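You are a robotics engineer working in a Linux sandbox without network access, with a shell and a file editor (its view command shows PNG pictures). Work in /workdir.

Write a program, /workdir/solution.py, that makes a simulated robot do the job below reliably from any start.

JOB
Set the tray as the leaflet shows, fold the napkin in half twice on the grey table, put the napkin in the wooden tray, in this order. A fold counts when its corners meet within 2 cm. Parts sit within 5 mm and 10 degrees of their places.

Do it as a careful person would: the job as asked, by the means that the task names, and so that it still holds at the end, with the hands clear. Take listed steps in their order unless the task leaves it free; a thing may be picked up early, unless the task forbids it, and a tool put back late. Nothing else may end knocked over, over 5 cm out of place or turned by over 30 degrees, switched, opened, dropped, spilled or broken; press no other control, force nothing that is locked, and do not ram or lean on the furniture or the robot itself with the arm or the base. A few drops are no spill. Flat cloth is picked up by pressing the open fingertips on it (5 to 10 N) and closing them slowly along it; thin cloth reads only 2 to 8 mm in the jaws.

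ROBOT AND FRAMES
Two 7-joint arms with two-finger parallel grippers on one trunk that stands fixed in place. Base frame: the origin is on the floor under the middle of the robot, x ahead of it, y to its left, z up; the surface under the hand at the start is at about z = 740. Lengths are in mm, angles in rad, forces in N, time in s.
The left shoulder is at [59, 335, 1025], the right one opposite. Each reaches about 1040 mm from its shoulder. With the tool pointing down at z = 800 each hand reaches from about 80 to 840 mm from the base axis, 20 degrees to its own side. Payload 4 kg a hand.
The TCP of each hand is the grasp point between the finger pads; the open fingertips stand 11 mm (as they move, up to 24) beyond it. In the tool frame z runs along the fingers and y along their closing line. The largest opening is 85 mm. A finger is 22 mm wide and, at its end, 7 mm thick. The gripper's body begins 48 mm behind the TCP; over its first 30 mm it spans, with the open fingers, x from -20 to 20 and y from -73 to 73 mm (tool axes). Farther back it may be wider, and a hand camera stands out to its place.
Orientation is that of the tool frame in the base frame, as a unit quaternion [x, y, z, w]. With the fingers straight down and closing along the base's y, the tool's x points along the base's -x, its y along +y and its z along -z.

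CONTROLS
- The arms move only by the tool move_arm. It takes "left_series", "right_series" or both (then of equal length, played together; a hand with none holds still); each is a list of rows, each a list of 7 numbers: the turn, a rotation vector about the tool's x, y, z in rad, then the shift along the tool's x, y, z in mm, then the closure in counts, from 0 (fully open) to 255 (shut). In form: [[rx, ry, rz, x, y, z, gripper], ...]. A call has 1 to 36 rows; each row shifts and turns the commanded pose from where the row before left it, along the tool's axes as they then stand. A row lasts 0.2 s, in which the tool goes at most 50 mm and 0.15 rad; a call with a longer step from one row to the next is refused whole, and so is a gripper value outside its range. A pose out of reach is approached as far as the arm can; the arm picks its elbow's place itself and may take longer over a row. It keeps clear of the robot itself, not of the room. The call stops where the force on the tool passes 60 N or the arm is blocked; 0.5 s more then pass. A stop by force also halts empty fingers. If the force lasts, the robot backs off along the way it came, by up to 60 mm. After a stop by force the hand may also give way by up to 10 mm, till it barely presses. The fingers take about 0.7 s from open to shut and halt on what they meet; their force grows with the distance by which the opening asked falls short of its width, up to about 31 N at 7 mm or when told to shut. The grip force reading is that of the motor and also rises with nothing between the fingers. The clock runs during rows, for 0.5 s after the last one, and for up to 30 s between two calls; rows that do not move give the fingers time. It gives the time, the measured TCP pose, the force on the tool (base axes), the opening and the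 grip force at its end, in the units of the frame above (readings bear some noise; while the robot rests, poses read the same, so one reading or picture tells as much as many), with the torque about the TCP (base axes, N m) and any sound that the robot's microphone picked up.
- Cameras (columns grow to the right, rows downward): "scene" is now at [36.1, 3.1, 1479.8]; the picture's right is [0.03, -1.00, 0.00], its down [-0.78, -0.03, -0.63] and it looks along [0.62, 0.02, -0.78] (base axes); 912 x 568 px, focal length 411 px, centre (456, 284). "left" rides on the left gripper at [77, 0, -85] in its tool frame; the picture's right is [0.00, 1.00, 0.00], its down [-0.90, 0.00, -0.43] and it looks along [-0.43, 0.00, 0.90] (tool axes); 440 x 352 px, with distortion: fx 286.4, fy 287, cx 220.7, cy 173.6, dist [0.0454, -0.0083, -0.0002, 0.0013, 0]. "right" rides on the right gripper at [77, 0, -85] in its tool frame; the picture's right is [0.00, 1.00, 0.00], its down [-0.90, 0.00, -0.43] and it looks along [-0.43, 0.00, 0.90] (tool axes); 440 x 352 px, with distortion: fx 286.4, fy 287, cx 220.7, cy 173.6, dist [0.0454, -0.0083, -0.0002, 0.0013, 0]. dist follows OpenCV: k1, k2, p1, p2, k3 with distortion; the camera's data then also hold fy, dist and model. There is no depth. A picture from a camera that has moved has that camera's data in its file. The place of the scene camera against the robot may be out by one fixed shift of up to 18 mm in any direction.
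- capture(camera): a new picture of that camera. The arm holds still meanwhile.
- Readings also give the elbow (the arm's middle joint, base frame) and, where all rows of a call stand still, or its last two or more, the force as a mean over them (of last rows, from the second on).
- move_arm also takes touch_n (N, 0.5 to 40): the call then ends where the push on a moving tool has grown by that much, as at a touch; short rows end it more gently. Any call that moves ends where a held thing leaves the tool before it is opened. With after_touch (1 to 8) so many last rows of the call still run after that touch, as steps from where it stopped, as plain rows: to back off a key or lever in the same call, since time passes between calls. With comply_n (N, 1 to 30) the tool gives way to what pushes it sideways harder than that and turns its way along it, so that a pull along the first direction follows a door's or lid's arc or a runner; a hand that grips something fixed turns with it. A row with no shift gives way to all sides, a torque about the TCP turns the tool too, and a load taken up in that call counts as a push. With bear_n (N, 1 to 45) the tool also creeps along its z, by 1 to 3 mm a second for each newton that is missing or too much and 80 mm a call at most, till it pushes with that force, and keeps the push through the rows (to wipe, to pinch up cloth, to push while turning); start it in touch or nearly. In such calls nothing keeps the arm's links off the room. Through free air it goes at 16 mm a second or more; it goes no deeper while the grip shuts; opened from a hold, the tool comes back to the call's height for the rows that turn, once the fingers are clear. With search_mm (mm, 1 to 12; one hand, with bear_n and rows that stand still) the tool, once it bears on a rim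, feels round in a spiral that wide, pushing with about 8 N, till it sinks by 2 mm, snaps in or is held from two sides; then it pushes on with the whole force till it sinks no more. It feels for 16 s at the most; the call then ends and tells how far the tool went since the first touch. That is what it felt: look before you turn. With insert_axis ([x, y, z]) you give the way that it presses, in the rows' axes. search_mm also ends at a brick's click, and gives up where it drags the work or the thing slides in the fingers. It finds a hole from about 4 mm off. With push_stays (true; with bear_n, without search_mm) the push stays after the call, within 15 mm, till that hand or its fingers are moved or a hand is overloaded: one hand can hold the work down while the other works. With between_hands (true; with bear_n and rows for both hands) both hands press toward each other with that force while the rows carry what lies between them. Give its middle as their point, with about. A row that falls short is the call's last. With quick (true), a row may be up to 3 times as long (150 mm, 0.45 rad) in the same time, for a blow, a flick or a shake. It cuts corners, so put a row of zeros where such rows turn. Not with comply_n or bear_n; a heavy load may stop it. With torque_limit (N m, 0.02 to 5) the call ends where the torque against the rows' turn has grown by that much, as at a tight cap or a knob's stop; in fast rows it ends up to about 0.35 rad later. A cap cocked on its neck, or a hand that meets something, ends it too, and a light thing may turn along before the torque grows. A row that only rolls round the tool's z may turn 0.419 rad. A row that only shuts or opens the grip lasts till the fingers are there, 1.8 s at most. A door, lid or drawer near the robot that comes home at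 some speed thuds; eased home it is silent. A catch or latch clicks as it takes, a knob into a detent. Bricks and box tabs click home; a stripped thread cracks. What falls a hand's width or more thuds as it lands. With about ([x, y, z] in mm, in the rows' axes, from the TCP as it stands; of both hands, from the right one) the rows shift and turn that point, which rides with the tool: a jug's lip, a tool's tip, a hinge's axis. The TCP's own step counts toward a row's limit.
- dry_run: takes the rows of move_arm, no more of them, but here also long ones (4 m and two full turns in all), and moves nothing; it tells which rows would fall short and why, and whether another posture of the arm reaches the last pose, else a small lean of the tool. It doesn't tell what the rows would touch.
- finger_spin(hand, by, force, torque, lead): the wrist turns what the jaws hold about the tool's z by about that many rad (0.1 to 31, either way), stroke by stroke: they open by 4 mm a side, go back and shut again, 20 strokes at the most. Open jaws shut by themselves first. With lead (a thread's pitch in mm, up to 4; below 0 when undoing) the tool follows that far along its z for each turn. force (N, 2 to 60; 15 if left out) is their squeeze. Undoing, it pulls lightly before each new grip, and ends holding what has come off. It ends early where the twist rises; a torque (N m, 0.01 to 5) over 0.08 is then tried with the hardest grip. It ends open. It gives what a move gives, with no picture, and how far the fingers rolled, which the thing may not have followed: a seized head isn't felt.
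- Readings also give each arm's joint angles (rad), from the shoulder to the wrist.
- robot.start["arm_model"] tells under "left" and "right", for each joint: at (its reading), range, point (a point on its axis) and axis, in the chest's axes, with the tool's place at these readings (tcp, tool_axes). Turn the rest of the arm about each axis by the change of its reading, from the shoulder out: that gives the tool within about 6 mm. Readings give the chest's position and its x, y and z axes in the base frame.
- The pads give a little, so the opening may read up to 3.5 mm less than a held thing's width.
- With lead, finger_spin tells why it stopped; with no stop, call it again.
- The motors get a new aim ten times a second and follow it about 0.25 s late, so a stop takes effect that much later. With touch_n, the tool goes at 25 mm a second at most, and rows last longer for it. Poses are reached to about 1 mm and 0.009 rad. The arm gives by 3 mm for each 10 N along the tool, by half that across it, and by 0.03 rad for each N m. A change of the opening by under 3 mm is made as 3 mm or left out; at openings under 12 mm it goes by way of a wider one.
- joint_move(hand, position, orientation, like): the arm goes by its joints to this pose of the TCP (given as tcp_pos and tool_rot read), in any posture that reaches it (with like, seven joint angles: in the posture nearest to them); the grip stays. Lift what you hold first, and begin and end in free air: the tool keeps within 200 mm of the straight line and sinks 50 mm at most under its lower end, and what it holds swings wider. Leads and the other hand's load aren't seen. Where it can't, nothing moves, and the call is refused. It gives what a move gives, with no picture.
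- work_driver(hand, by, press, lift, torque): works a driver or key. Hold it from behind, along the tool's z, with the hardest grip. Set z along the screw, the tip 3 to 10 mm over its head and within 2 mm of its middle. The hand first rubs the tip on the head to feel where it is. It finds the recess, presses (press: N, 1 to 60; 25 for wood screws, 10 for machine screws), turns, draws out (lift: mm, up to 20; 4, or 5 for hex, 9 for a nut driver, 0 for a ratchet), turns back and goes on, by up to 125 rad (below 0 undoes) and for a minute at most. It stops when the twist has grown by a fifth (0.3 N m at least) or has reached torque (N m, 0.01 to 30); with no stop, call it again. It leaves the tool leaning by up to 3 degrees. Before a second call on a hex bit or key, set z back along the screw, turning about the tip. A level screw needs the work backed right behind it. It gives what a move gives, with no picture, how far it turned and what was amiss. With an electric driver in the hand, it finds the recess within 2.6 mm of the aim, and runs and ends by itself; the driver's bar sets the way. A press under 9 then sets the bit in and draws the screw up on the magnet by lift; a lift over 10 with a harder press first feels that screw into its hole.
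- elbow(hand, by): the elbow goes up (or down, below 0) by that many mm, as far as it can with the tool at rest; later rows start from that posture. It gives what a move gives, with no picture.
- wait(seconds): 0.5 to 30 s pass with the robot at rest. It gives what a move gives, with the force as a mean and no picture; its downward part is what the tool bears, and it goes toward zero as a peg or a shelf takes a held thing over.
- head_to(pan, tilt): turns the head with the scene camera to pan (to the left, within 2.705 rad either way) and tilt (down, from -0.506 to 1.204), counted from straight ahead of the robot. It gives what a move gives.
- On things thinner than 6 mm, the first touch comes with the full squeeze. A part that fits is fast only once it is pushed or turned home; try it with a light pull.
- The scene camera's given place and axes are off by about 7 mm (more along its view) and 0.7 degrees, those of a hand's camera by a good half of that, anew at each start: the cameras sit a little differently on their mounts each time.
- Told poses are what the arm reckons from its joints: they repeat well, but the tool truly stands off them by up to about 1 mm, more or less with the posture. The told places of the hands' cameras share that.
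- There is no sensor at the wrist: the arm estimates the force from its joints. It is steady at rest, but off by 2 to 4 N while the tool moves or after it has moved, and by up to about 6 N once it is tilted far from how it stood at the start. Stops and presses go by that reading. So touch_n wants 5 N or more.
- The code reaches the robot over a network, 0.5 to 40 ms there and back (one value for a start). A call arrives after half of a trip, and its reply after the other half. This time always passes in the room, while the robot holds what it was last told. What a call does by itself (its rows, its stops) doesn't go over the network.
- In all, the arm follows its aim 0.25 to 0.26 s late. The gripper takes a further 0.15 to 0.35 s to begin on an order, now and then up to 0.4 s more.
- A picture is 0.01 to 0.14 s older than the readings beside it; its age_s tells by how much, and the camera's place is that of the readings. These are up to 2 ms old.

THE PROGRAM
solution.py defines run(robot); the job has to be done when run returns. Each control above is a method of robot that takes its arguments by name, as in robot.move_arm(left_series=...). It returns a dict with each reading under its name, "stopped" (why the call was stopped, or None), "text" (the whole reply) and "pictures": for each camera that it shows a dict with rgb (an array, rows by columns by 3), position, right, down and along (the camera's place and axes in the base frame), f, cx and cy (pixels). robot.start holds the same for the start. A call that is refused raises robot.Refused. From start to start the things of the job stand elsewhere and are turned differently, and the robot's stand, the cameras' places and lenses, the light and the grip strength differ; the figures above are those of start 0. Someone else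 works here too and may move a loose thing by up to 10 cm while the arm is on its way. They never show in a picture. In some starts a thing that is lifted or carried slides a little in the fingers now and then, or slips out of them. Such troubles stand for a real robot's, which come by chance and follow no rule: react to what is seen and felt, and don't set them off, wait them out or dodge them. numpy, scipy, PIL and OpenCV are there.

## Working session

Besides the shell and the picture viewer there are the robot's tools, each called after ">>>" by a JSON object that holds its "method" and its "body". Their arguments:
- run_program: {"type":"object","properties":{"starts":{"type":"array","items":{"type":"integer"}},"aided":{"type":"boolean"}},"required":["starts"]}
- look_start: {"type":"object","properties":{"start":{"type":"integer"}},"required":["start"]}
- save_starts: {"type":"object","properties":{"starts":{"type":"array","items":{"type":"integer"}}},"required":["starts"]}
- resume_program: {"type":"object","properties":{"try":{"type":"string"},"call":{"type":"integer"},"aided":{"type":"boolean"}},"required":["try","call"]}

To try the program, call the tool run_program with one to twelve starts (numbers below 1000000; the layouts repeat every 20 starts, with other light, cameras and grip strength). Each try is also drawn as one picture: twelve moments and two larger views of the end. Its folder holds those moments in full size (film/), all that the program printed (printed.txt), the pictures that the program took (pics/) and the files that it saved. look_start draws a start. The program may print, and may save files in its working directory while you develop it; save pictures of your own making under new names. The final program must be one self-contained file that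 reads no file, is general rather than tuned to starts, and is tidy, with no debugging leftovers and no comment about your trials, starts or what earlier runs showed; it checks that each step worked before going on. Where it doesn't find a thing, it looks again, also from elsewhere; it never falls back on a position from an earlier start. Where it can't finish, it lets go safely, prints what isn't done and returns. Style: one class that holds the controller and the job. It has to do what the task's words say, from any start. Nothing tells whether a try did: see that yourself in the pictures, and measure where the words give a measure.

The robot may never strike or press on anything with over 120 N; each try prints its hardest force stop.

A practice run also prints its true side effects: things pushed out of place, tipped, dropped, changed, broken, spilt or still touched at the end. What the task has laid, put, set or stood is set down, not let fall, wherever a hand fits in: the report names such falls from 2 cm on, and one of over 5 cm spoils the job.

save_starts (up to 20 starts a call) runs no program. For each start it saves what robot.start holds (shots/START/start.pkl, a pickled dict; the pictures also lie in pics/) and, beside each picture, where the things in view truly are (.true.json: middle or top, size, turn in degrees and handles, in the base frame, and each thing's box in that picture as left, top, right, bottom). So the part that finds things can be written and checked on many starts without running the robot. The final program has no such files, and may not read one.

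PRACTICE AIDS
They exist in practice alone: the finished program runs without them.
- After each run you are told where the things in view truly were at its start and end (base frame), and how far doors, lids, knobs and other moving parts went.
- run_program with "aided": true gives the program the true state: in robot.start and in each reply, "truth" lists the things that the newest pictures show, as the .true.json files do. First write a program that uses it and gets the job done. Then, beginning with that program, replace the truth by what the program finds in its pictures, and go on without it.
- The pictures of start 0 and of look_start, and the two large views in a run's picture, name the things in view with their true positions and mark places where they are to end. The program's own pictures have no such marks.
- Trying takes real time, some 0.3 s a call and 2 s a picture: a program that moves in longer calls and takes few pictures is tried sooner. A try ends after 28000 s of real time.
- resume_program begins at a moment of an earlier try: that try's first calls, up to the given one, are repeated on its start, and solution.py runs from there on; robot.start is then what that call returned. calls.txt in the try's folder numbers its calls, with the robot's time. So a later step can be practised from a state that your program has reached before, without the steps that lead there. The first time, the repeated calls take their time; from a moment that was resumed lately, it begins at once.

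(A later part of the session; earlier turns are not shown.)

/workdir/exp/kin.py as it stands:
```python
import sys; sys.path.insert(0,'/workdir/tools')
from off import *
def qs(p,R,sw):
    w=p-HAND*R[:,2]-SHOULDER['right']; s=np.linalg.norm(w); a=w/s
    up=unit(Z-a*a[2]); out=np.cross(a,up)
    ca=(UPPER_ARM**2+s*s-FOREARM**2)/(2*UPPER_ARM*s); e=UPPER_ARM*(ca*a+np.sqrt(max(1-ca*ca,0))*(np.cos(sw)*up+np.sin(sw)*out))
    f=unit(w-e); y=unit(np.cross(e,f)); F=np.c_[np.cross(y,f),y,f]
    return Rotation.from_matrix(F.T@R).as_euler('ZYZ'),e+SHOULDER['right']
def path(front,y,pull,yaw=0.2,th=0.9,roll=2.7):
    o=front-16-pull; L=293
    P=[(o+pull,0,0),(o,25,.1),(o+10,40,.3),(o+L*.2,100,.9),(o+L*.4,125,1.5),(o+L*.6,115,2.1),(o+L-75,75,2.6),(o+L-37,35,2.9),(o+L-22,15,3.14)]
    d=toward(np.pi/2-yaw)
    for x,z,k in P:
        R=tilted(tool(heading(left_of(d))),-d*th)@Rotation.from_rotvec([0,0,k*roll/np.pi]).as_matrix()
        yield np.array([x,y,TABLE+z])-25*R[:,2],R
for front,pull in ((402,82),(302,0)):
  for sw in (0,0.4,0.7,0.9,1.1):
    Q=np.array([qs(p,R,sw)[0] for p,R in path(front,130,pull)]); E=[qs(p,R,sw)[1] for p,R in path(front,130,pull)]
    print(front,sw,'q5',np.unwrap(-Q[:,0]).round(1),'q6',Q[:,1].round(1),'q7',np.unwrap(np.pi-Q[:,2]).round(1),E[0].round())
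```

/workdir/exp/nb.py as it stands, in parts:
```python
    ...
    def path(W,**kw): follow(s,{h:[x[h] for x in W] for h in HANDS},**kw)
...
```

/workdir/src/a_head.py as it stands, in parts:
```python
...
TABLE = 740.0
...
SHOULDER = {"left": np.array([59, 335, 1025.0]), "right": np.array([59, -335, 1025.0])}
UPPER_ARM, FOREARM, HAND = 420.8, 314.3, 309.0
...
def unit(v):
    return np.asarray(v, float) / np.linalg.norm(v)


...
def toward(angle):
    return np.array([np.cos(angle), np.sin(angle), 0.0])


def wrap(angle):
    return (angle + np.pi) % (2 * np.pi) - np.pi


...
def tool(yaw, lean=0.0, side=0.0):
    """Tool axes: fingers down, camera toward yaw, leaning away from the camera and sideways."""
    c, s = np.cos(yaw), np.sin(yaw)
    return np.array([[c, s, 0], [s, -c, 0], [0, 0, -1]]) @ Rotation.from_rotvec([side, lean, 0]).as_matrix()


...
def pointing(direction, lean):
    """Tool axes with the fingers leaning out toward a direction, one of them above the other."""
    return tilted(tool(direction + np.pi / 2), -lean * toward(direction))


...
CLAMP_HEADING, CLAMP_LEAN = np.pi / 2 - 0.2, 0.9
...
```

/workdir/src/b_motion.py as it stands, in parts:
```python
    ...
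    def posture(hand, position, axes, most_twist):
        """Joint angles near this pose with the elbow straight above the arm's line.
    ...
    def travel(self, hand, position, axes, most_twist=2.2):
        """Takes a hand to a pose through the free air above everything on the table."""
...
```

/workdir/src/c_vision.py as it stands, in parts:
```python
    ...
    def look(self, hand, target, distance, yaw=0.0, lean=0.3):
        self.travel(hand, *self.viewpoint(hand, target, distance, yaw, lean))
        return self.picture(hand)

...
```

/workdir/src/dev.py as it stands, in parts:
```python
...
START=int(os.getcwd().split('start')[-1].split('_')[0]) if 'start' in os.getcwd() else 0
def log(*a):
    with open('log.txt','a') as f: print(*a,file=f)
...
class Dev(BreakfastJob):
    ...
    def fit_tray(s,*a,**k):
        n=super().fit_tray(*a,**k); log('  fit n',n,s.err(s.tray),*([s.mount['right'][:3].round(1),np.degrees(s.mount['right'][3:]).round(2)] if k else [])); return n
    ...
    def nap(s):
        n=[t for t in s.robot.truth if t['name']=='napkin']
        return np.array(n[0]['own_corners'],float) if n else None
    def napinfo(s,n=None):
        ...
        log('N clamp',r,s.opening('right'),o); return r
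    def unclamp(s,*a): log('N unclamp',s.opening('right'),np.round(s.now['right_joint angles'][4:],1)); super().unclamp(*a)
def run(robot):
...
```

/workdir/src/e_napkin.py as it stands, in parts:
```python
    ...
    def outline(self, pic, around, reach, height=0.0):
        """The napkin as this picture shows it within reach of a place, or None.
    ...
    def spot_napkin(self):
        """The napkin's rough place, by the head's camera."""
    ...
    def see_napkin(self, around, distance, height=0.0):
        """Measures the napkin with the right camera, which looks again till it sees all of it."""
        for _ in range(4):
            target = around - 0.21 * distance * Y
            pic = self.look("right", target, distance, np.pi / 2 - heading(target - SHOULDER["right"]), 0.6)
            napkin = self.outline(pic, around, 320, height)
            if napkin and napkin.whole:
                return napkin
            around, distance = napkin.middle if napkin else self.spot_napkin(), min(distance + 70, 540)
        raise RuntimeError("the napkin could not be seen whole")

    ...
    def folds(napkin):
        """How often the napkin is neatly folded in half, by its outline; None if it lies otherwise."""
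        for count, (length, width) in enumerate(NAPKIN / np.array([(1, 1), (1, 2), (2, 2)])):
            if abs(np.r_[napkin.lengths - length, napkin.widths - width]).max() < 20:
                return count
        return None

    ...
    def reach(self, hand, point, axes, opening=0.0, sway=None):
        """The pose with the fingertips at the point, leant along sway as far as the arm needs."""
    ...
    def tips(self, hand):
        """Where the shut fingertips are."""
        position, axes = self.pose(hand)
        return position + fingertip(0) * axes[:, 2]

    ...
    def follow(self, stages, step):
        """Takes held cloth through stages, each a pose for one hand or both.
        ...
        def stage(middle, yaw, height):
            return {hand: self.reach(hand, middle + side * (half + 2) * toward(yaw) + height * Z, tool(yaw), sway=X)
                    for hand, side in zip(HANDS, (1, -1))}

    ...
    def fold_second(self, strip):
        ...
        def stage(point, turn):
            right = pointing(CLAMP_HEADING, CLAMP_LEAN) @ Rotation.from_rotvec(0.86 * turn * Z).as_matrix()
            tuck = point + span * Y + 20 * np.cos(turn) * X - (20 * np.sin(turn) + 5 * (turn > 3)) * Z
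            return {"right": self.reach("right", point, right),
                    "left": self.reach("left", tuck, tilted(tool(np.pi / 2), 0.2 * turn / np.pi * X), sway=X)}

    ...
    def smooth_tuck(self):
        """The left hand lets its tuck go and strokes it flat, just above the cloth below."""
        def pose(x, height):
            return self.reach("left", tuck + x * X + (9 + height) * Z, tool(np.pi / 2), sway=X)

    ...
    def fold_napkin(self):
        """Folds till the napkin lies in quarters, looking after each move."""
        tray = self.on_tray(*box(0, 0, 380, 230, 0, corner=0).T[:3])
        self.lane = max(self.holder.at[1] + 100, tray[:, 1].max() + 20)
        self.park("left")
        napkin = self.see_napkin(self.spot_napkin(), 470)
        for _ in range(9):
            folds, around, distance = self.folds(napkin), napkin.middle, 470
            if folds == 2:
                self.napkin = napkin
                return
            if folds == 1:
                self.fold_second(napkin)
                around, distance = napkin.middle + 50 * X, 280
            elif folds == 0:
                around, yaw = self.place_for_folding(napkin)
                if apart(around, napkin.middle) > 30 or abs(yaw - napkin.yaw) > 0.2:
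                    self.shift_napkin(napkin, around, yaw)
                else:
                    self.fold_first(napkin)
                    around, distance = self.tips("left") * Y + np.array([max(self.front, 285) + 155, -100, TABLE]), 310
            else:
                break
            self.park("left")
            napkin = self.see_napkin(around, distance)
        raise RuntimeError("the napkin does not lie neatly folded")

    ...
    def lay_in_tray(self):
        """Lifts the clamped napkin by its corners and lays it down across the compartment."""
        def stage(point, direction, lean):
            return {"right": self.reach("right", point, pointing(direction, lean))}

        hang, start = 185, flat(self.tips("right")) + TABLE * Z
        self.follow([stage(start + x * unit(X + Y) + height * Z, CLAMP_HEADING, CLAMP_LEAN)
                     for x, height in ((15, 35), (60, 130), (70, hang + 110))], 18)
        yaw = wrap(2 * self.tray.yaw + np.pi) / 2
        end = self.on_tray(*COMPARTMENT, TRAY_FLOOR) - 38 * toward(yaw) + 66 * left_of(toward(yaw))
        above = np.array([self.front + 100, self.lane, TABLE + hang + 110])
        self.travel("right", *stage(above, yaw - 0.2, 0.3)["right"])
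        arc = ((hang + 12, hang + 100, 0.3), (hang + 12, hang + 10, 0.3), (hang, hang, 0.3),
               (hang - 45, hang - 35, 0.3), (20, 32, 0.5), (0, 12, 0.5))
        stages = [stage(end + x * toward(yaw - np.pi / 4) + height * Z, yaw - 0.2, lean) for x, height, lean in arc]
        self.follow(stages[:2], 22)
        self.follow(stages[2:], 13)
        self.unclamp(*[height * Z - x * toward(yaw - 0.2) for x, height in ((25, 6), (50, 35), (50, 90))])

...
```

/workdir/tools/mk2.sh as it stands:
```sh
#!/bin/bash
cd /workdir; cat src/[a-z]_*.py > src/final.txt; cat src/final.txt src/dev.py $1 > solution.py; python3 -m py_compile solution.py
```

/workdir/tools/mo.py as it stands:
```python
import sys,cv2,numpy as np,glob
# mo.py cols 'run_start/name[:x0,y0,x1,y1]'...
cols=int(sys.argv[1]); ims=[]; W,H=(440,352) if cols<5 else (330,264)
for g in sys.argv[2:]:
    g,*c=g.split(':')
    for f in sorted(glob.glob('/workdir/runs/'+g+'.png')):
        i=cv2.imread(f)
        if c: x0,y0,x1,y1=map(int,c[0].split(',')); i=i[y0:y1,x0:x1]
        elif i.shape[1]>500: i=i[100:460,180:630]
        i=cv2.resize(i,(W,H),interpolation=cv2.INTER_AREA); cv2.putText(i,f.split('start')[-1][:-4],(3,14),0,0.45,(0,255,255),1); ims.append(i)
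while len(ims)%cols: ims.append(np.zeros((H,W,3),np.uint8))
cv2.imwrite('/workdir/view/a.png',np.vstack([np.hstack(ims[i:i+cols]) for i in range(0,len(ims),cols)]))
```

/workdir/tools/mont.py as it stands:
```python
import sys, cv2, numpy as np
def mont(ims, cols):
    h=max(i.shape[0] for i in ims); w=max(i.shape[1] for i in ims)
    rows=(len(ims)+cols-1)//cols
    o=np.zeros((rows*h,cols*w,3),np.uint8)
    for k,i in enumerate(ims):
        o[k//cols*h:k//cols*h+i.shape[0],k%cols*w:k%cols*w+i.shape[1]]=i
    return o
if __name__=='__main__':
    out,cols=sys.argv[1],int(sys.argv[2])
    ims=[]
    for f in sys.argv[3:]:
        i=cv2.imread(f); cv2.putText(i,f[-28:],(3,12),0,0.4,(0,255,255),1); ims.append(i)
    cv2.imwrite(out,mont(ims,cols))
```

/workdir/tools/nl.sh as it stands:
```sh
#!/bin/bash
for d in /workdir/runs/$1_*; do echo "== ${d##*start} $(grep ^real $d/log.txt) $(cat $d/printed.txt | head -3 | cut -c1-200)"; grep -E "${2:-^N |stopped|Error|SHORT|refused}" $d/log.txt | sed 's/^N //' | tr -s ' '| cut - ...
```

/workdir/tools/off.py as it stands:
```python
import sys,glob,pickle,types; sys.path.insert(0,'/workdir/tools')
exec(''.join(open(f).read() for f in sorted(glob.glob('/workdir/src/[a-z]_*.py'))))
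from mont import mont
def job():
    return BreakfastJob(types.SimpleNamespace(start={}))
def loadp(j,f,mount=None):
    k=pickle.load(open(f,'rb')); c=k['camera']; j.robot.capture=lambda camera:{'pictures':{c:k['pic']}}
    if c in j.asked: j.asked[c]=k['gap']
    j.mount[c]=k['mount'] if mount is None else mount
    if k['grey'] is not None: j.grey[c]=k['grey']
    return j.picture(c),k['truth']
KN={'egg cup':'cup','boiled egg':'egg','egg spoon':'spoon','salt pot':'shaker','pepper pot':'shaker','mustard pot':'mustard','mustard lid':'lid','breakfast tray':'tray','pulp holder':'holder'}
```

```bash
cd /workdir; tools/nl.sh 045
```

```text
== 0 real 793 clock 335.9 calls 141 
front -1.5
p10+ f0 [302 272] 0.16 [304 305 302 302] (1,-2) (0,-1) (-2,0) (1,-1)
p11 f0 [217 231] 0.11 [304 304 302 301] (2,-1) (0,0) (0,1) (3,0)
pinch True 2.9 2.0
p13 f1 [163 196] -0.02 [308 306 147 151] m6,8 (6,-1) (0,3)
pinch True 5.2
p14 f1 [149 201] 0.03 [311 287 141 150] m7,7 (8,3) (0,2)
p15 f1 [133 207] 0.02 [309 290 145 150] m7,7 (5,4) (-1,3)
clamp True 2.0 [ 3 -31 -2 -29]
unclamp 2.0 [ 1.8 -0.6 -2.2]
p17 f2 [205 212] -0.00 [153 150 164 154] M6 (0,3)
p18 f2 [ 44 216] -0.02 [152 151 157 150] M7 (7,2)
clamp True 3.2 [ 4 -31 -2 -31 1 -31 -3 -24]
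 refused joint_move it found no way there; nothing moved
unclamp 3.2 [ 1.7 -0.3 -0.4]
p20 f2 [ 327 -324] 0.16 [157 153 150 153] M5 (3,-5)
== 17 real 795 clock 343.3 calls 141 
front 5.5
p9 f0 [284 241] -0.09 [303 304 300 300] (0,0) (0,2) (0,2) (1,0)
p11+ f0 [174 265] 0.08 [303 303 301 300] (0,-1) (0,2) (1,2) (2,-1)
pinch True 1.9 1.9
p13 f1 [159 201] 0.00 [307 305 146 148] m6,9 (3,0) (-2,1)
pinch True 4.8
p14 f1 [145 205] 0.05 [310 287 140 148] m5,8 (4,4) (-2,2)
p15 f1 [131 210] 0.04 [308 287 143 148] m5,7 (3,5) (-1,2)
clamp True 2.4 [ 5 -30 1 -25]
unclamp 1.9 [ 1.8 -0.6 -2.2]
p17 f2 [210 216] 0.03 [157 149 159 155] M11 (-6,3)
p18 f2 [ 44 226] -0.00 [154 154 162 148] M11 (7,7)
clamp True 3.1 [ 8 -32 -2 -35 5 -27 2 -21]
 refused joint_move it found no way there; nothing moved
unclamp 3.1 [ 2.2 -0.7 -1.8]
p20 f2 [315 -57] -0.01 [153 155 149 153] M12 (6,-5)
== 4 real 746 clock 319.5 calls 137 
front -11.0
p10+ f0 [312 256] 0.03 [301 303 299 299] (1,1) (0,4) (1,5) (4,2)
pinch True 2.2 3.2
p12 f1 [196 198] 0.01 [314 301 145 148] m13,13 (6,-1) (-4,3)
pinch True 3.2
p13 f1 [182 204] 0.03 [314 284 138 148] m12,13 (5,1) (-6,3)
p14 f1 [129 225] 0.03 [301 283 138 147] m13,17 (-3,4) (-4,3)
clamp True 2.2 [ 12 -28 2 -33]
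unclamp 2.2 [ 0.1 -0.2 -0.1]
 refused joint_move it found no way there; nothing moved
p17+ f2 [231 244] -0.20 [154 147 160 155] M20 (-7,6)
p18 f2 [ 48 223] 0.04 [153 156 161 150] M20 (5,10)
clamp True 3.2 [ -2 -36 -3 -29 -2 -26 7 -14]
unclamp 3.2 [0.4 0.2 0.3]
p20 f2 [308 -83] 0.06 [152 154 152 156] M15 (7,-5)
== 5 real 779 clock 344.4 calls 145 
front 5.5
p10+ f0 [278 383] 0.10 [304 305 302 302] (0,-2) (0,-1) (-1,-1) (0,-1)
p12+ f0 [173 319] 0.10 [303 304 302 301] (1,-2) (-1,-1) (-1,0) (1,-1)
pinch True 2.2 4.0
p14 f1 [163 237] 0.00 [308 307 148 149] m5,6 (2,-1) (-2,1)
pinch True 4.3
p15 f1 [152 243] 0.04 [311 284 143 149] m6,6 (4,1) (-3,0)
p16 f1 [131 250] 0.03 [306 289 145 150] m6,6 (0,3) (-3,1)
clamp True 2.2 [ 7 -31 2 -32]
unclamp 2.5 [ 0.3 0.2 -0.2]
p18 f2 [206 258] -0.01 [154 153 166 156] M6 (-2,4)
p19 f2 [ 46 260] 0.02 [152 154 157 152] M6 (3,3)
clamp True 3.2 [ 1 -35 -3 -33 1 -35 -1 -28]
 refused joint_move it found no way there; nothing moved
unclamp 3.2 [ 2.2 -0.4 -1.6]
p21 f2 [ 288 -163] -0.01 [159 152 151 154] M6 (2,-3)
```

```bash
cd /workdir; cat >> exp/kin.py <<'E'
print()
j=job()
for front,y,c in ((252,144,(564,-86)),(252,180,(564,-86)),(302,144,(600,-110)),(352,184,(640,-170)),(402,144,(731,-330)),(402,144,(736,-57))):
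    lane=y-24; a=CLAMP_HEADING; s=np.array([front-16,y+28,TABLE]); D=unit(X+Y); e=np.array([c[0]-38,c[1]+66,748]); D2=unit(X-Y)
    P=[(s-40*toward(a)+140*Z,a,.9),(s-42*toward(a)-38*Z,a,.9),(s,a,.9),(s+60*D+130*Z,a,.9),(s+70*D+295*Z,a,.9),(np.array([front+100,lane,1035]),0.6,.6),(np.array([front+100,lane,1035]),-.2,.3),(e+197*D2+285*Z,-.2,.3),(e+185*D2+185*Z,-.2,.3),(e,-.2,.5)]
    Q=np.array([qs(*j.reach('right',p,pointing(d,l)),0)[0] for p,d,l in P])
    print(front,'q5',np.unwrap(-Q[:,0]).round(1),'q6',Q[:,1].round(1),'q7',wrap(np.pi-Q[:,2]).round(1))
E
python3 exp/kin.py | tail -6 | tr -s ' '; python3 tools/mo.py 4 '045_start4/p01[02347]' '045_start4/p01[8]' '045_start4/p02[0]' '045_start4/p016'
```

```text
252 q5 [-2.7 -2.9 -2.9 -2.7 -1.4 0.5 0.3 0.2 0.2 1.1] q6 [0.6 1.4 1.1 0.6 0.3 0.7 1.4 1.2 1. 0.5] q7 [-1.7 -1.4 -1.5 -1.8 -3.1 0.7 0.1 1. 0.9 -0.4]
252 q5 [-2.8 -2.9 -2.9 -2.7 -1.3 0.5 0.3 0.2 0.2 1.1] q6 [0.7 1.2 1. 0.5 0.2 0.7 1.5 1.2 1. 0.5] q7 [-1.7 -1.5 -1.5 -1.8 3. 0.6 0.1 1. 0.9 -0.4]
302 q5 [-2.6 -2.8 -2.8 -2.5 -1.3 0.4 0.3 0.1 0.2 1.1] q6 [0.7 1.2 1. 0.6 0.4 0.7 1.4 1.3 1. 0.5] q7 [-1.7 -1.4 -1.5 -1.9 -3.1 0.8 0.2 1. 1. -0.3]
352 q5 [-2.4 -2.7 -2.7 -2.2 -1.2 0.4 0.3 0.1 0.1 1.1] q6 [0.6 1. 0.8 0.5 0.4 0.7 1.5 1.3 1. 0.4] q7 [-1.9 -1.5 -1.6 -2.1 3. 0.9 0.3 1.2 1.1 -0.3]
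402 q5 [-2.2 -2.5 -2.5 -2. -1.2 0.3 0.3 0. 0. 1. ] q6 [0.6 1. 0.8 0.5 0.5 0.7 1.5 1.3 1.3 0.2] q7 [-2. -1.5 -1.6 -2.2 3.1 1.1 0.4 1.4 1.4 0.2]
402 q5 [-2.2 -2.5 -2.5 -2. -1.2 0.3 0.3 0.2 0.2 0.6] q6 [0.6 1. 0.8 0.5 0.5 0.7 1.5 1.2 1.2 0.7] q7 [-2. -1.5 -1.6 -2.2 3.1 1.1 0.4 1. 1. 0.2]
```

View /workdir/view/a.png

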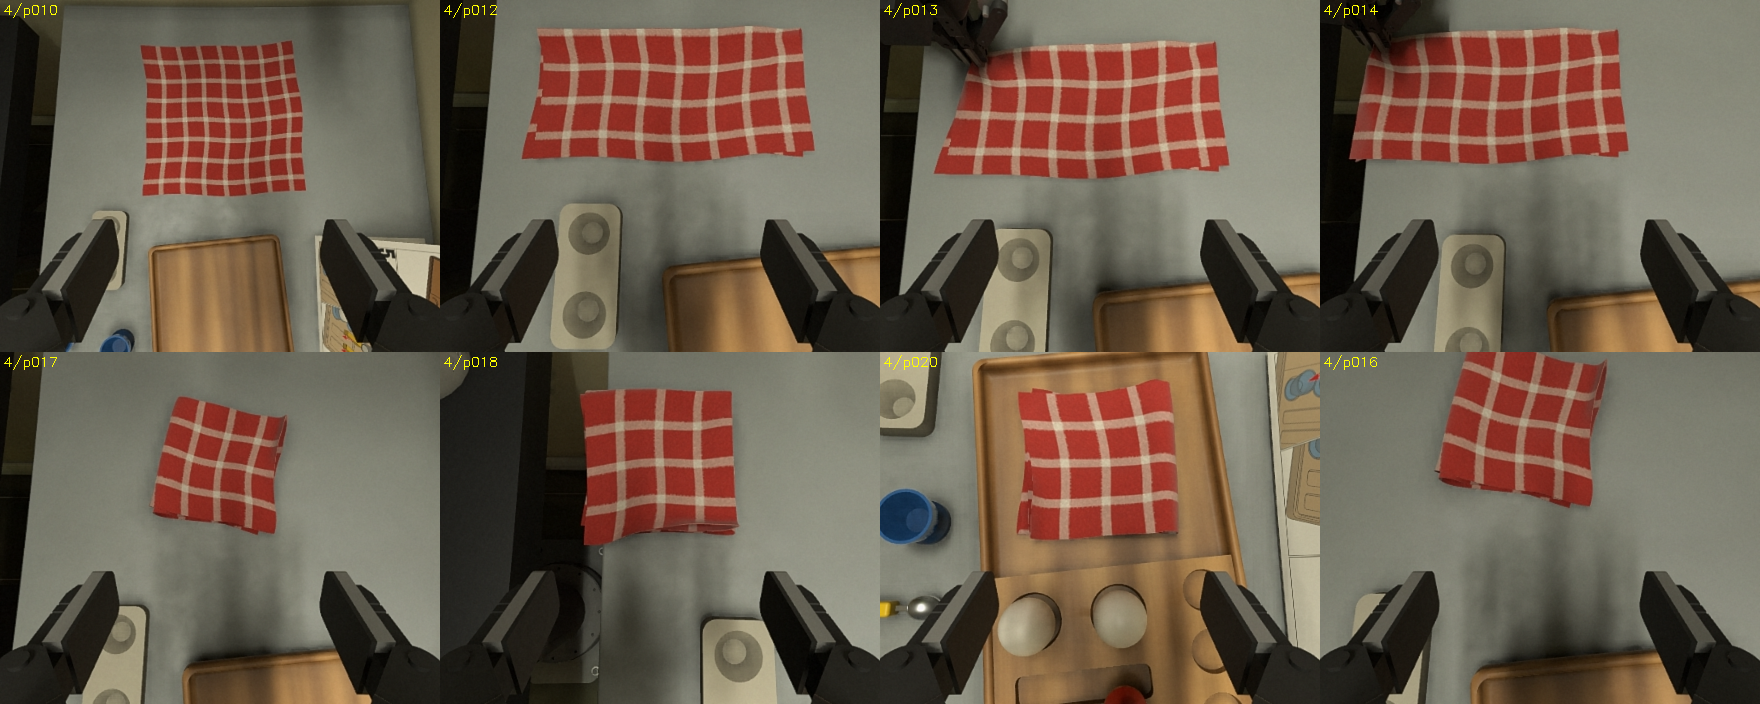

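```bash
cd /workdir; python3 tools/mo.py 4 '045_start0/p017:110,0,360,200' '045_start17/p017:110,0,360,200' '045_start5/p018:110,0,360,200' '045_start4/p017:110,0,360,200' '045_start0/p020:90,10,340,210' '045_start17/p020:90,10,340,210' '045_start5/p021:90,10,340,210' '045_start4/p020:90,10,340,210'
```

```text
(no output)
```

View /workdir/view/a.png

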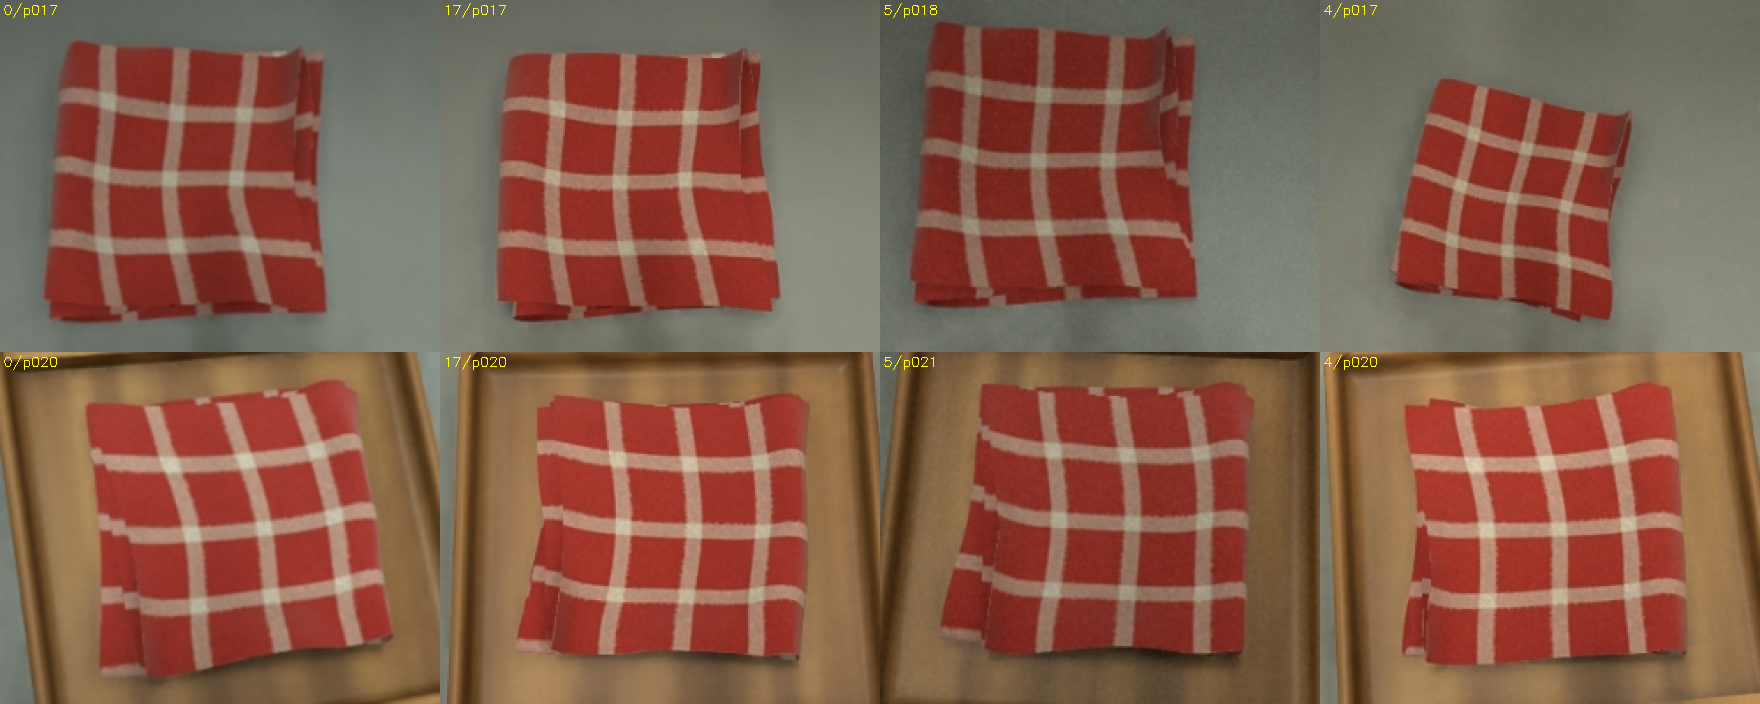

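```bash
cd /workdir; cat > exp/kin2.py <<'E'
import sys; sys.path.insert(0,'/workdir/tools')
from off import *
def fk(q):
    r=lambda a,x:Rotation.from_euler(a,x).as_matrix()
    R=r('z',q[0])@r('y',q[1]); e=SHOULDER['right']+UPPER_ARM*R[:,2]; R=R@r('z',-q[2])@r('y',q[3]); w=e+FOREARM*R[:,2]
    R=R@r('z',-q[4])@r('y',q[5])@r('z',np.pi-q[6]); return w+HAND*R[:,2],R
j=job()
for front,y in ((252,144),(352,184),(402,144)):
    lane=y-24; a=CLAMP_HEADING; s=np.array([front-16,y+28,TABLE]); D=unit(X+Y)
    for name,A,B in (('now',(s+70*D+295*Z,a,.9),(np.array([front+100,lane,1035]),-.2,.3)),
                     ('b',(s+70*D+295*Z,a,.9),(s+70*D+295*Z,0.5,.4)),
                     ('c',(s+70*D+295*Z,a,1.1),(s+70*D+295*Z,0.5,.4)),
                     ('d',(s+70*D+295*Z,1.0,1.1),(s+70*D+295*Z,0.7,.5)),
                     ('e',(s+70*D+295*Z,0.9,1.1),(np.array([front+100,lane,1035]),-.2,.3))):
        P=[j.reach('right',p,pointing(d,l)) for p,d,l in (A,B)]
        q0=j.posture('right',*P[0],0.0); q1=j.posture('right',*P[1],2.2)
        T=np.array([fk(q0+(q1-q0)*t)[0] for t in np.linspace(0,1,21)]); L=np.linspace(P[0][0],P[1][0],21)
        print(front,name,q0[4:].round(1),q1[4:].round(1),'end',np.linalg.norm(T[-1]-P[1][0]).round(),'sink',(T[:,2].min()-L[:,2].min()).round(),'off',np.linalg.norm(T-L,axis=1).max().round(),(T-L)[10].round())
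E
python3 exp/kin2.py | tr -s ' '
```

```text
252 now [ 1.7 -0.3 0. ] [0.3 1.4 0.1] end 0.0 sink 0.0 off 173.0 [160. 22. 62.]
252 b [ 1.7 -0.3 0. ] [0.3 1.1 0.6] end 0.0 sink 0.0 off 146.0 [129. 32. 62.]
252 c [ 0.7 -0.5 1.1] [0.3 1.1 0.6] end 0.0 sink -12.0 off 77.0 [ 70. 27. -17.]
252 d [-0.7 -0.5 2.1] [0.4 0.9 0.8] end 0.0 sink -19.0 off 114.0 [-92. 64. -21.]
252 e [-1. -0.6 2.2] [0.3 1.4 0.1] end 0.0 sink -30.0 off 180.0 [-127. 125. -28.]
352 now [ 2. -0.4 -0.1] [0.3 1.5 0.3] end 0.0 sink -0.0 off 231.0 [202. 13. 110.]
352 b [ 2. -0.4 -0.1] [0.3 1.2 0.8] end 0.0 sink -0.0 off 197.0 [165. 26. 103.]
352 c [ 1.1 -0.5 0.8] [0.3 1.2 0.8] end 0.0 sink -0.0 off 129.0 [127. 15. 16.]
352 d [-0.3 -0.3 1.8] [0.3 1. 1. ] end 0.0 sink -16.0 off 64.0 [-38. 47. -21.]
352 e [-0.7 -0.4 2.1] [0.3 1.5 0.3] end 0.0 sink -29.0 off 143.0 [-78. 114. -32.]
402 now [ 2. -0.5 -0. ] [0.3 1.5 0.4] end 0.0 sink 0.0 off 238.0 [209. -0. 113.]
402 b [ 2. -0.5 -0. ] [0.2 1.2 0.9] end 0.0 sink 0.0 off 202.0 [172. 16. 105.]
402 c [ 1.3 -0.6 0.7] [0.2 1.2 0.9] end 0.0 sink -0.0 off 152.0 [149. 3. 31.]
402 d [ 0.1 -0.3 1.5] [0.2 0.9 1.1] end 0.0 sink -14.0 off 31.0 [ 8. 23. -19.]
402 e [-0.4 -0.4 1.8] [0.3 1.5 0.4] end 0.0 sink -33.0 off 94.0 [-25. 81. -39.]
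```

```bash
cd /workdir; cat > exp/cal2.py <<'E'
import sys; sys.path.insert(0,'/workdir/tools')
from off import *
for d in sorted(glob.glob('/workdir/runs/%s_*'%sys.argv[1])):
    F=sorted(glob.glob(d+'/p0*.pkl'))
    for use in ([3,4,5,6,7],[2,3,4,5,6,7]):
        j=job(); pics=[loadp(j,F[i])[0] for i in use]; _,T=loadp(j,F[7]); t=[t for t in T if t['name']=='breakfast tray'][0]
        j.tray=Record(at=np.r_[t['centre'][:2],TABLE]+[2,-2,0],yaw=np.radians(t['yaw'])); j.mount['right']=np.zeros(6); n=j.fit_tray(pics,True); m=j.mount['right'].copy(); o=''
        for f in F[9:14]:
            pic,T=loadp(j,f,m); K=[t for t in T or [] if t['name']=='napkin']
            if not K or pic.camera!='right': continue
            K=np.array(K[0]['own_corners']); N=j.outline(pic,K.mean(0),320)
            if N and N.whole and j.folds(N)==0: o+=str((K.mean(0)-N.middle)[:2].round(1))
        print(d[-3:],n,m[:3].round(1),np.degrees(m[3:]).round(2),(j.tray.at[:2]-t['centre'][:2]).round(1),o)
E
python3 exp/cal2.py 045 | tr -s ' '
```

```text
rt0 896 [-4.3 -2. 6.2] [ 0.24 0.08 -0.09] [-1.5 0.8] [ 0.4 -1. ][1.1 0.1]
rt0 1035 [-4. -2.1 6.2] [ 0.2 -0.01 -0.12] [-1.5 0.8] [ 1. -0.8][1.7 0.3]
t17 945 [-0.9 -1.6 -0.3] [ 0.04 0.2 -0.46] [0.1 0.2] [0.1 0.8][0.7 0.8]
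t17 1089 [-1.5 -1.2 -0.3] [ 0.13 0.34 -0.52] [-0.1 0.2] [-0.7 0.1][-0.2 0.2]
rt4 950 [1. 2.1 0.9] [ 0.08 -0.09 0.11] [-0.8 -1. ] [1.3 3.3]
rt4 1104 [0.9 2.2 0.9] [ 0.1 -0.08 0.11] [-0.8 -1. ] [1.3 2.9]
rt5 874 [1.3 3.1 9.2] [ 0.39 0.01 -0.13] [ 0.4 -0. ] [-0.5 -1.3][ 0.2 -0.6]
rt5 1023 [0.2 1.9 9.4] [ 0.08 0.31 -0.06] [0.4 0. ] [-2.7 0.8][-2.1 1.5]
```

```bash
cd /workdir; python3 - <<'E'
def sub(f,a,b):
    s=open(f).read(); assert a in s,(f,a); open(f,'w').write(s.replace(a,b))
f='src/e_napkin.py'
sub(f,'''        self.follow([stage(start + x * unit(X + Y) + height * Z, CLAMP_HEADING, CLAMP_LEAN)
                     for x, height in ((15, 35), (60, 130), (70, hang + 110))], 18)
''','''        aloft = start + 70 * unit(X + Y) + (hang + 110) * Z
        self.follow([stage(start + x * unit(X + Y) + height * Z, CLAMP_HEADING, CLAMP_LEAN)
                     for x, height in ((15, 35), (60, 130))] + [stage(aloft, 1.15, 1.1)], 18)
        self.travel("right", *stage(aloft, 0.7, 0.5)["right"])  # by the joints, as the wrist passes straight
''')
sub(f,'''        above = np.array([self.front + 100, self.lane, TABLE + hang + 110])
        self.travel("right", *stage(above, yaw - 0.2, 0.3)["right"])
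''','')
sub(f,'''        for _ in range(4):
            target = around - 0.21 * distance * Y
            pic = self.look("right", target, distance, np.pi / 2''','''        for more in (0, 0, 60, 120):
            target = around - 0.21 * (distance + more) * Y
            pic = self.look("right", target, distance + more, np.pi / 2''')
sub(f,"around, distance = napkin.middle if napkin else self.spot_napkin(), min(distance + 70, 540)","around = napkin.middle if napkin else self.spot_napkin()")
sub(f,"tuck = point + span * Y + 20 * np.cos(turn) * X - (20 * np.sin(turn) + 5 * (turn > 3)) * Z","tuck = point + (20 * np.cos(turn) + ADV * turn / np.pi, span, -20 * np.sin(turn) - 5 * (turn > 3))")
sub(f,"(9 + height) * Z, tool(np.pi / 2)","(HS + height) * Z, tool(np.pi / 2)")
sub(f,"around, distance = napkin.middle + 50 * X, 280","around, distance = self.tips(\"left\") * (X + Y) + np.array([-100, -60, TABLE]), 280")
sub('src/dev.py',"    def unclamp(s,*a):","""    def smooth_tuck(s):
        s.look_left('a'); super().smooth_tuck(); s.look_left('b')
    def look_left(s,t): s.robot.capture(camera='scene'); K=s.nap(); log('N',t,K is not None and (K.mean(0)[:2].round(),s.napinfo()))
    def fold_napkin(s): s.robot.quiet=1; log('[%d] napkin'%s.robot.n,'front',s.front); super().fold_napkin()
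    def unclamp(s,*a):""")
E
cat > exp/n3.py <<'E'
ADV,HS=[(12,9),(18,9),(24,9),(18,12),(12,12),(24,12),(18,10.5),(30,10.5)][START%8]
log('N PAR',ADV,HS)
E
tools/mk2.sh exp/n3.py
```

```text
(no output)
```

>>> {"method": "run_program", "body": {"starts": [184,185,186,187,188,189,190,191], "aided": true}}

```text
start 184: the program ran to its end; ended at 185 s after 101 calls; force stops 0; side effects: none; picture: runs/046_start184/film.png
truly, at the start (base frame, mm): breakfast tray middle [572.0, -165.0, 751.0], turned -84.0 degrees; egg cup middle [310.0, -127.0, 758.0], turned 23.0 degrees; boiled egg middle [369.0, 46.0, 772.0], turned 89.0 degrees; egg cup middle [399.0, -145.0, 758.0], turned 91.0 degrees; boiled egg middle [289.0, 62.0, 768.0], turned -154.0 degrees; egg spoon middle [369.0, -223.0, 748.0], turned -90.0 degrees; egg spoon middle [355.0, -280.0, 748.0], turned -89.0 degrees; salt pot middle [351.0, -337.0, 768.0], turned 45.0 degrees; pepper pot middle [273.0, -414.0, 768.0], turned 68.0 degrees; mustard pot middle [370.0, -398.0, 757.0], turned 17.0 degrees; mustard lid middle [305.0, 192.0, 754.0], turned 4.0 degrees; napkin middle [570.0, 256.0, 740.0], its own corners [[405.0, 405.0, 741.0], [421.0, 103.0, 741.0], [725.0, 113.0, 741.0], [709.0, 415.0, 741.0]], 100% lying open; grey table top [597.0, 33.0, 740.0], turned 90.0 degrees; wooden tray top [564.0, -86.0, 748.0], turned -84.0 degrees; pulp holder middle [368.0, 9.0, 749.0], turned 89.0 degrees; breakfast leaflet middle [828.0, -180.0, 873.0], turned -91.0 degrees
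truly, at the end (base frame, mm): breakfast tray middle [572.0, -165.0, 751.0], turned -84.0 degrees; boiled egg middle [369.0, 46.0, 772.0], turned 89.0 degrees; napkin middle [570.0, 256.0, 740.0], its own corners [[405.0, 405.0, 741.0], [421.0, 103.0, 741.0], [725.0, 113.0, 741.0], [709.0, 415.0, 741.0]], 100% lying open; grey table top [597.0, 33.0, 740.0], turned 90.0 degrees; wooden tray top [564.0, -86.0, 748.0], turned -84.0 degrees
Not done: setting the tray, folding the napkin, putting the napkin in the tray (the shaker is lost).

start 185: the program ran to its end; ended at 592 s after 320 calls; force stops 0; side effects: none; picture: runs/046_start185/film.png
truly, at the start (base frame, mm): breakfast tray middle [644.0, -90.0, 751.0], turned 87.0 degrees; egg cup middle [410.0, -52.0, 758.0], turned 84.0 degrees; boiled egg middle [449.0, 97.0, 772.0], turned 69.0 degrees; egg cup middle [481.0, -54.0, 758.0], turned 90.0 degrees; boiled egg middle [412.0, 276.0, 768.0], turned -155.0 degrees; egg spoon middle [445.0, -116.0, 748.0], turned -92.0 degrees; egg spoon middle [436.0, -166.0, 748.0], turned -96.0 degrees; salt pot middle [449.0, -222.0, 768.0], turned 5.0 degrees; pepper pot middle [387.0, -270.0, 768.0], turned -178.0 degrees; mustard pot middle [452.0, -294.0, 757.0], turned -106.0 degrees; mustard lid middle [411.0, 200.0, 754.0], turned -10.0 degrees; napkin middle [635.0, 379.0, 740.0], its own corners [[461.0, 516.0, 741.0], [497.0, 216.0, 741.0], [799.0, 247.0, 741.0], [763.0, 547.0, 741.0]], 100% lying open; grey table top [697.0, 134.0, 740.0], turned 90.0 degrees; wooden tray top [640.0, -170.0, 748.0], turned 87.0 degrees; pulp holder middle [436.0, 62.0, 749.0], turned 69.0 degrees; breakfast leaflet middle [914.0, 35.0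, 873.0], turned -93.0 degrees
truly, at the end (base frame, mm): breakfast tray middle [644.0, -91.0, 751.0], turned 87.0 degrees; boiled egg middle [719.0, -32.0, 796.0], turned 42.0 degrees; egg cup middle [645.0, -28.0, 770.0], turned 80.0 degrees; boiled egg middle [646.0, -28.0, 796.0], turned 169.0 degrees; mustard lid middle [571.0, 61.0, 793.0], turned -42.0 degrees; napkin middle [641.0, -173.0, 752.0], its own corners [[575.0, -90.0, 749.0], [571.0, -92.0, 749.0], [589.0, -89.0, 749.0], [594.0, -92.0, 749.0]], 27% lying open; grey table top [697.0, 134.0, 740.0], turned 90.0 degrees

start 186: the program ran to its end; ended at 623 s after 336 calls; force stops 0; side effects: none; picture: runs/046_start186/film.png
truly, at the start (base frame, mm): breakfast tray middle [580.0, -93.0, 751.0], turned 93.0 degrees; egg cup middle [398.0, -15.0, 758.0], turned 114.0 degrees; boiled egg middle [313.0, 108.0, 772.0], turned 85.0 degrees; egg cup middle [374.0, -98.0, 758.0], turned 99.0 degrees; boiled egg middle [306.0, 34.0, 772.0], turned 85.0 degrees; egg spoon middle [320.0, -165.0, 748.0], turned -84.0 degrees; egg spoon middle [323.0, -381.0, 748.0], turned 171.0 degrees; salt pot middle [334.0, -277.0, 768.0], turned -170.0 degrees; pepper pot middle [419.0, -211.0, 768.0], turned -90.0 degrees; mustard pot middle [393.0, -312.0, 757.0], turned 60.0 degrees; mustard lid middle [308.0, 180.0, 754.0], turned -77.0 degrees; napkin middle [512.0, 347.0, 740.0], its own corners [[354.0, 503.0, 741.0], [357.0, 200.0, 741.0], [661.0, 197.0, 741.0], [658.0, 500.0, 741.0]], 100% lying open; grey table top [597.0, 84.0, 740.0], turned 90.0 degrees; wooden tray top [584.0, -173.0, 748.0], turned 93.0 degrees; pulp holder middle [310.0, 71.0, 749.0], turned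 85.0 degrees
truly, at the end (base frame, mm): breakfast tray middle [580.0, -93.0, 751.0], turned 93.0 degrees; egg cup middle [648.0, -27.0, 770.0], turned 98.0 degrees; napkin middle [585.0, -177.0, 755.0], its own corners [[509.0, -103.0, 749.0], [509.0, -104.0, 749.0], [524.0, -102.0, 749.0], [525.0, -107.0, 749.0]], 26% lying open; grey table top [597.0, 84.0, 740.0], turned 90.0 degrees

start 187: the program ran to its end; ended at 601 s after 318 calls; force stops 0; side effects: none; picture: runs/046_start187/film.png
truly, at the start (base frame, mm): breakfast tray middle [738.0, -137.0, 751.0], turned -88.0 degrees; egg cup middle [564.0, -81.0, 758.0], turned 61.0 degrees; boiled egg middle [480.0, 39.0, 772.0], turned 93.0 degrees; egg cup middle [471.0, -121.0, 758.0], turned 69.0 degrees; boiled egg middle [484.0, -35.0, 772.0], turned 93.0 degrees; egg spoon middle [493.0, -193.0, 748.0], turned -94.0 degrees; egg spoon middle [516.0, -247.0, 748.0], turned -89.0 degrees; salt pot middle [565.0, -369.0, 768.0], turned -133.0 degrees; pepper pot middle [497.0, -316.0, 768.0], turned 82.0 degrees; mustard pot middle [500.0, -376.0, 757.0], turned -2.0 degrees; mustard lid middle [459.0, 127.0, 754.0], turned -15.0 degrees; napkin middle [716.0, 256.0, 740.0], its own corners [[586.0, 436.0, 741.0], [538.0, 137.0, 741.0], [838.0, 84.0, 741.0], [885.0, 382.0, 741.0]], 100% lying open; grey table top [747.0, 34.0, 740.0], turned 90.0 degrees; wooden tray top [736.0, -57.0, 748.0], turned -88.0 degrees; pulp holder middle [482.0, 2.0, 749.0], turned 93.0 degrees
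truly, at the end (base frame, mm): breakfast tray middle [738.0, -137.0, 751.0], turned -88.0 degrees; egg cup middle [669.0, -202.0, 770.0], turned 50.0 degrees; boiled egg middle [742.0, -200.0, 796.0], turned 55.0 degrees; boiled egg middle [669.0, -202.0, 796.0], turned 67.0 degrees; mustard lid middle [822.0, -284.0, 793.0], turned -68.0 degrees; napkin middle [731.0, -60.0, 756.0], its own corners [[665.0, 17.0, 749.0], [658.0, 15.0, 749.0], [681.0, 18.0, 749.0], [684.0, 15.0, 749.0]], 24% lying open; wooden tray top [736.0, -57.0, 748.0], turned -88.0 degrees
Not done: putting the napkin in the tray (the napkin does not lie neatly in the tray).

start 188: the program ran to its end; ended at 620 s after 330 calls; force stops 0; side effects: none; picture: runs/046_start188/film.png
truly, at the start (base frame, mm): breakfast tray middle [635.0, -83.0, 751.0], turned -87.0 degrees; egg cup middle [359.0, -103.0, 758.0], turned 90.0 degrees; boiled egg middle [372.0, 47.0, 772.0], turned 110.0 degrees; egg cup middle [437.0, -108.0, 758.0], turned 85.0 degrees; boiled egg middle [397.0, -23.0, 772.0], turned 110.0 degrees; egg spoon middle [410.0, -165.0, 748.0], turned -93.0 degrees; egg spoon middle [346.0, -247.0, 748.0], turned 22.0 degrees; salt pot middle [433.0, -264.0, 768.0], turned 97.0 degrees; pepper pot middle [520.0, -342.0, 768.0], turned -120.0 degrees; mustard pot middle [360.0, -338.0, 757.0], turned -166.0 degrees; mustard lid middle [342.0, 256.0, 754.0], turned -36.0 degrees; napkin middle [562.0, 340.0, 740.0], its own corners [[389.0, 479.0, 741.0], [422.0, 179.0, 741.0], [725.0, 207.0, 741.0], [691.0, 507.0, 741.0]], 100% lying open; grey table top [647.0, 84.0, 740.0], turned 90.0 degrees; wooden tray top [630.0, -3.0, 748.0], turned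 -87.0 degrees; pulp holder middle [385.0, 12.0, 749.0], turned 110.0 degrees; breakfast leaflet middle [876.0, -116.0, 873.0], turned -90.0 degrees
truly, at the end (base frame, mm): breakfast tray middle [636.0, -104.0, 751.0], turned -85.0 degrees; boiled egg middle [644.0, -165.0, 796.0], turned 76.0 degrees; napkin middle [634.0, -4.0, 752.0], its own corners [[557.0, 68.0, 749.0], [555.0, 66.0, 749.0], [574.0, 72.0, 750.0], [578.0, 71.0, 749.0]], 27% lying open; grey table top [647.0, 84.0, 740.0], turned 90.0 degrees; wooden tray top [628.0, -24.0, 748.0], turned -85.0 degrees

start 189: the program ran to its end; ended at 638 s after 328 calls; force stops 0; side effects: none; picture: runs/046_start189/film.png
truly, at the start (base frame, mm): breakfast tray middle [732.0, -153.0, 751.0], turned -92.0 degrees; egg cup middle [449.0, -112.0, 758.0], turned -99.0 degrees; boiled egg middle [538.0, 18.0, 772.0], turned 94.0 degrees; egg cup middle [558.0, -134.0, 758.0], turned 99.0 degrees; boiled egg middle [543.0, -56.0, 772.0], turned 94.0 degrees; egg spoon middle [519.0, -205.0, 748.0], turned -99.0 degrees; egg spoon middle [494.0, -260.0, 748.0], turned -90.0 degrees; salt pot middle [466.0, -349.0, 768.0], turned -73.0 degrees; pepper pot middle [473.0, -405.0, 768.0], turned -174.0 degrees; mustard pot middle [570.0, -339.0, 757.0], turned -60.0 degrees; mustard lid middle [474.0, 97.0, 754.0], turned -102.0 degrees; napkin middle [697.0, 264.0, 740.0], its own corners [[605.0, 465.0, 741.0], [501.0, 181.0, 741.0], [784.0, 72.0, 741.0], [887.0, 356.0, 741.0]], 100% lying open; grey table top [747.0, 34.0, 740.0], turned 90.0 degrees; wooden tray top [735.0, -73.0, 748.0], turned -92.0 degrees; pulp holder middle [541.0, -19.0, 749.0], turned 94.0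 degrees
truly, at the end (base frame, mm): breakfast tray middle [732.0, -153.0, 751.0], turned -92.0 degrees; egg cup middle [731.0, -215.0, 770.0], turned -116.0 degrees; boiled egg middle [731.0, -215.0, 796.0], turned 68.0 degrees; egg cup middle [658.0, -212.0, 770.0], turned 48.0 degrees; boiled egg middle [658.0, -212.0, 796.0], turned 76.0 degrees; mustard lid middle [804.0, -305.0, 793.0], turned -145.0 degrees; napkin middle [730.0, -76.0, 756.0], its own corners [[664.0, 5.0, 750.0], [664.0, 5.0, 749.0], [686.0, 4.0, 749.0], [690.0, 3.0, 749.0]], 24% lying open; grey table top [747.0, 34.0, 740.0], turned 90.0 degrees
Not done: putting the napkin in the tray (the napkin does not lie neatly in the tray).

start 190: the program ran to its end; ended at 632 s after 348 calls; force stops 0; side effects: none; picture: runs/046_start190/film.png
truly, at the start (base frame, mm): breakfast tray middle [565.0, -252.0, 751.0], turned -87.0 degrees; egg cup middle [305.0, -129.0, 758.0], turned 85.0 degrees; boiled egg middle [323.0, 38.0, 772.0], turned 117.0 degrees; egg cup middle [389.0, -147.0, 758.0], turned 82.0 degrees; boiled egg middle [357.0, -28.0, 772.0], turned 117.0 degrees; egg spoon middle [323.0, -211.0, 748.0], turned -97.0 degrees; egg spoon middle [324.0, -263.0, 748.0], turned -89.0 degrees; salt pot middle [266.0, -346.0, 768.0], turned 148.0 degrees; pepper pot middle [339.0, -336.0, 768.0], turned -153.0 degrees; mustard pot middle [394.0, -398.0, 757.0], turned 138.0 degrees; mustard lid middle [491.0, 25.0, 754.0], turned -176.0 degrees; napkin middle [532.0, 280.0, 740.0], its own corners [[361.0, 422.0, 741.0], [390.0, 121.0, 741.0], [693.0, 144.0, 741.0], [664.0, 445.0, 741.0]], 100% lying open; grey table top [597.0, 34.0, 740.0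], turned 90.0 degrees; wooden tray top [561.0, -172.0, 748.0], turned -87.0 degrees; pulp holder middle [340.0, 5.0, 749.0], turned 117.0 degrees
truly, at the end (base frame, mm): breakfast tray middle [565.0, -252.0, 751.0], turned -87.0 degrees; mustard lid middle [650.0, -399.0, 793.0], turned 132.0 degrees; napkin middle [560.0, -175.0, 752.0], its own corners [[485.0, -102.0, 749.0], [484.0, -103.0, 749.0], [499.0, -101.0, 749.0], [500.0, -102.0, 749.0]], 26% lying open; grey table top [597.0, 34.0, 740.0], turned 90.0 degrees

start 191: the program ran to its end; ended at 558 s after 303 calls; force stops 0; side effects: none; picture: runs/046_start191/film.png
truly, at the start (base frame, mm): breakfast tray middle [612.0, -140.0, 751.0], turned -97.0 degrees; egg cup middle [347.0, -126.0, 758.0], turned 89.0 degrees; boiled egg middle [404.0, 36.0, 772.0], turned 81.0 degrees; egg cup middle [426.0, -120.0, 758.0], turned 74.0 degrees; boiled egg middle [392.0, -37.0, 772.0], turned 81.0 degrees; egg spoon middle [368.0, -216.0, 748.0], turned -96.0 degrees; egg spoon middle [399.0, -262.0, 748.0], turned -92.0 degrees; salt pot middle [415.0, -378.0, 768.0], turned -39.0 degrees; pepper pot middle [329.0, -402.0, 768.0], turned 175.0 degrees; mustard pot middle [341.0, -324.0, 757.0], turned -32.0 degrees; mustard lid middle [350.0, 147.0, 754.0], turned -135.0 degrees; napkin middle [577.0, 242.0, 740.0], its own corners [[417.0, 396.0, 741.0], [424.0, 94.0, 741.0], [727.0, 94.0, 741.0], [721.0, 397.0, 741.0]], 100% lying open; grey table top [647.0, 34.0, 740.0], turned 90.0 degrees; wooden tray top [621.0, -60.0, 748.0], turned -97.0 degrees; pulp holder middle [398.0, 0.0, 749.0], turned 81.0 degrees; breakfast leaflet middle [870.0, -178.0, 873.0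], turned -90.0 degrees
truly, at the end (base frame, mm): breakfast tray middle [612.0, -140.0, 751.0], turned -97.0 degrees; egg cup middle [607.0, -200.0, 770.0], turned 72.0 degrees; boiled egg middle [607.0, -200.0, 796.0], turned 56.0 degrees; egg cup middle [533.0, -193.0, 770.0], turned 57.0 degrees; boiled egg middle [532.0, -193.0, 796.0], turned 56.0 degrees; mustard lid middle [671.0, -296.0, 793.0], turned 165.0 degrees; napkin middle [622.0, -62.0, 754.0], its own corners [[556.0, 15.0, 749.0], [559.0, 14.0, 749.0], [582.0, 28.0, 750.0], [584.0, 25.0, 749.0]], 27% lying open; grey table top [647.0, 34.0, 740.0], turned 90.0 degrees; wooden tray top [621.0, -60.0, 748.0], turned -97.0 degrees
```

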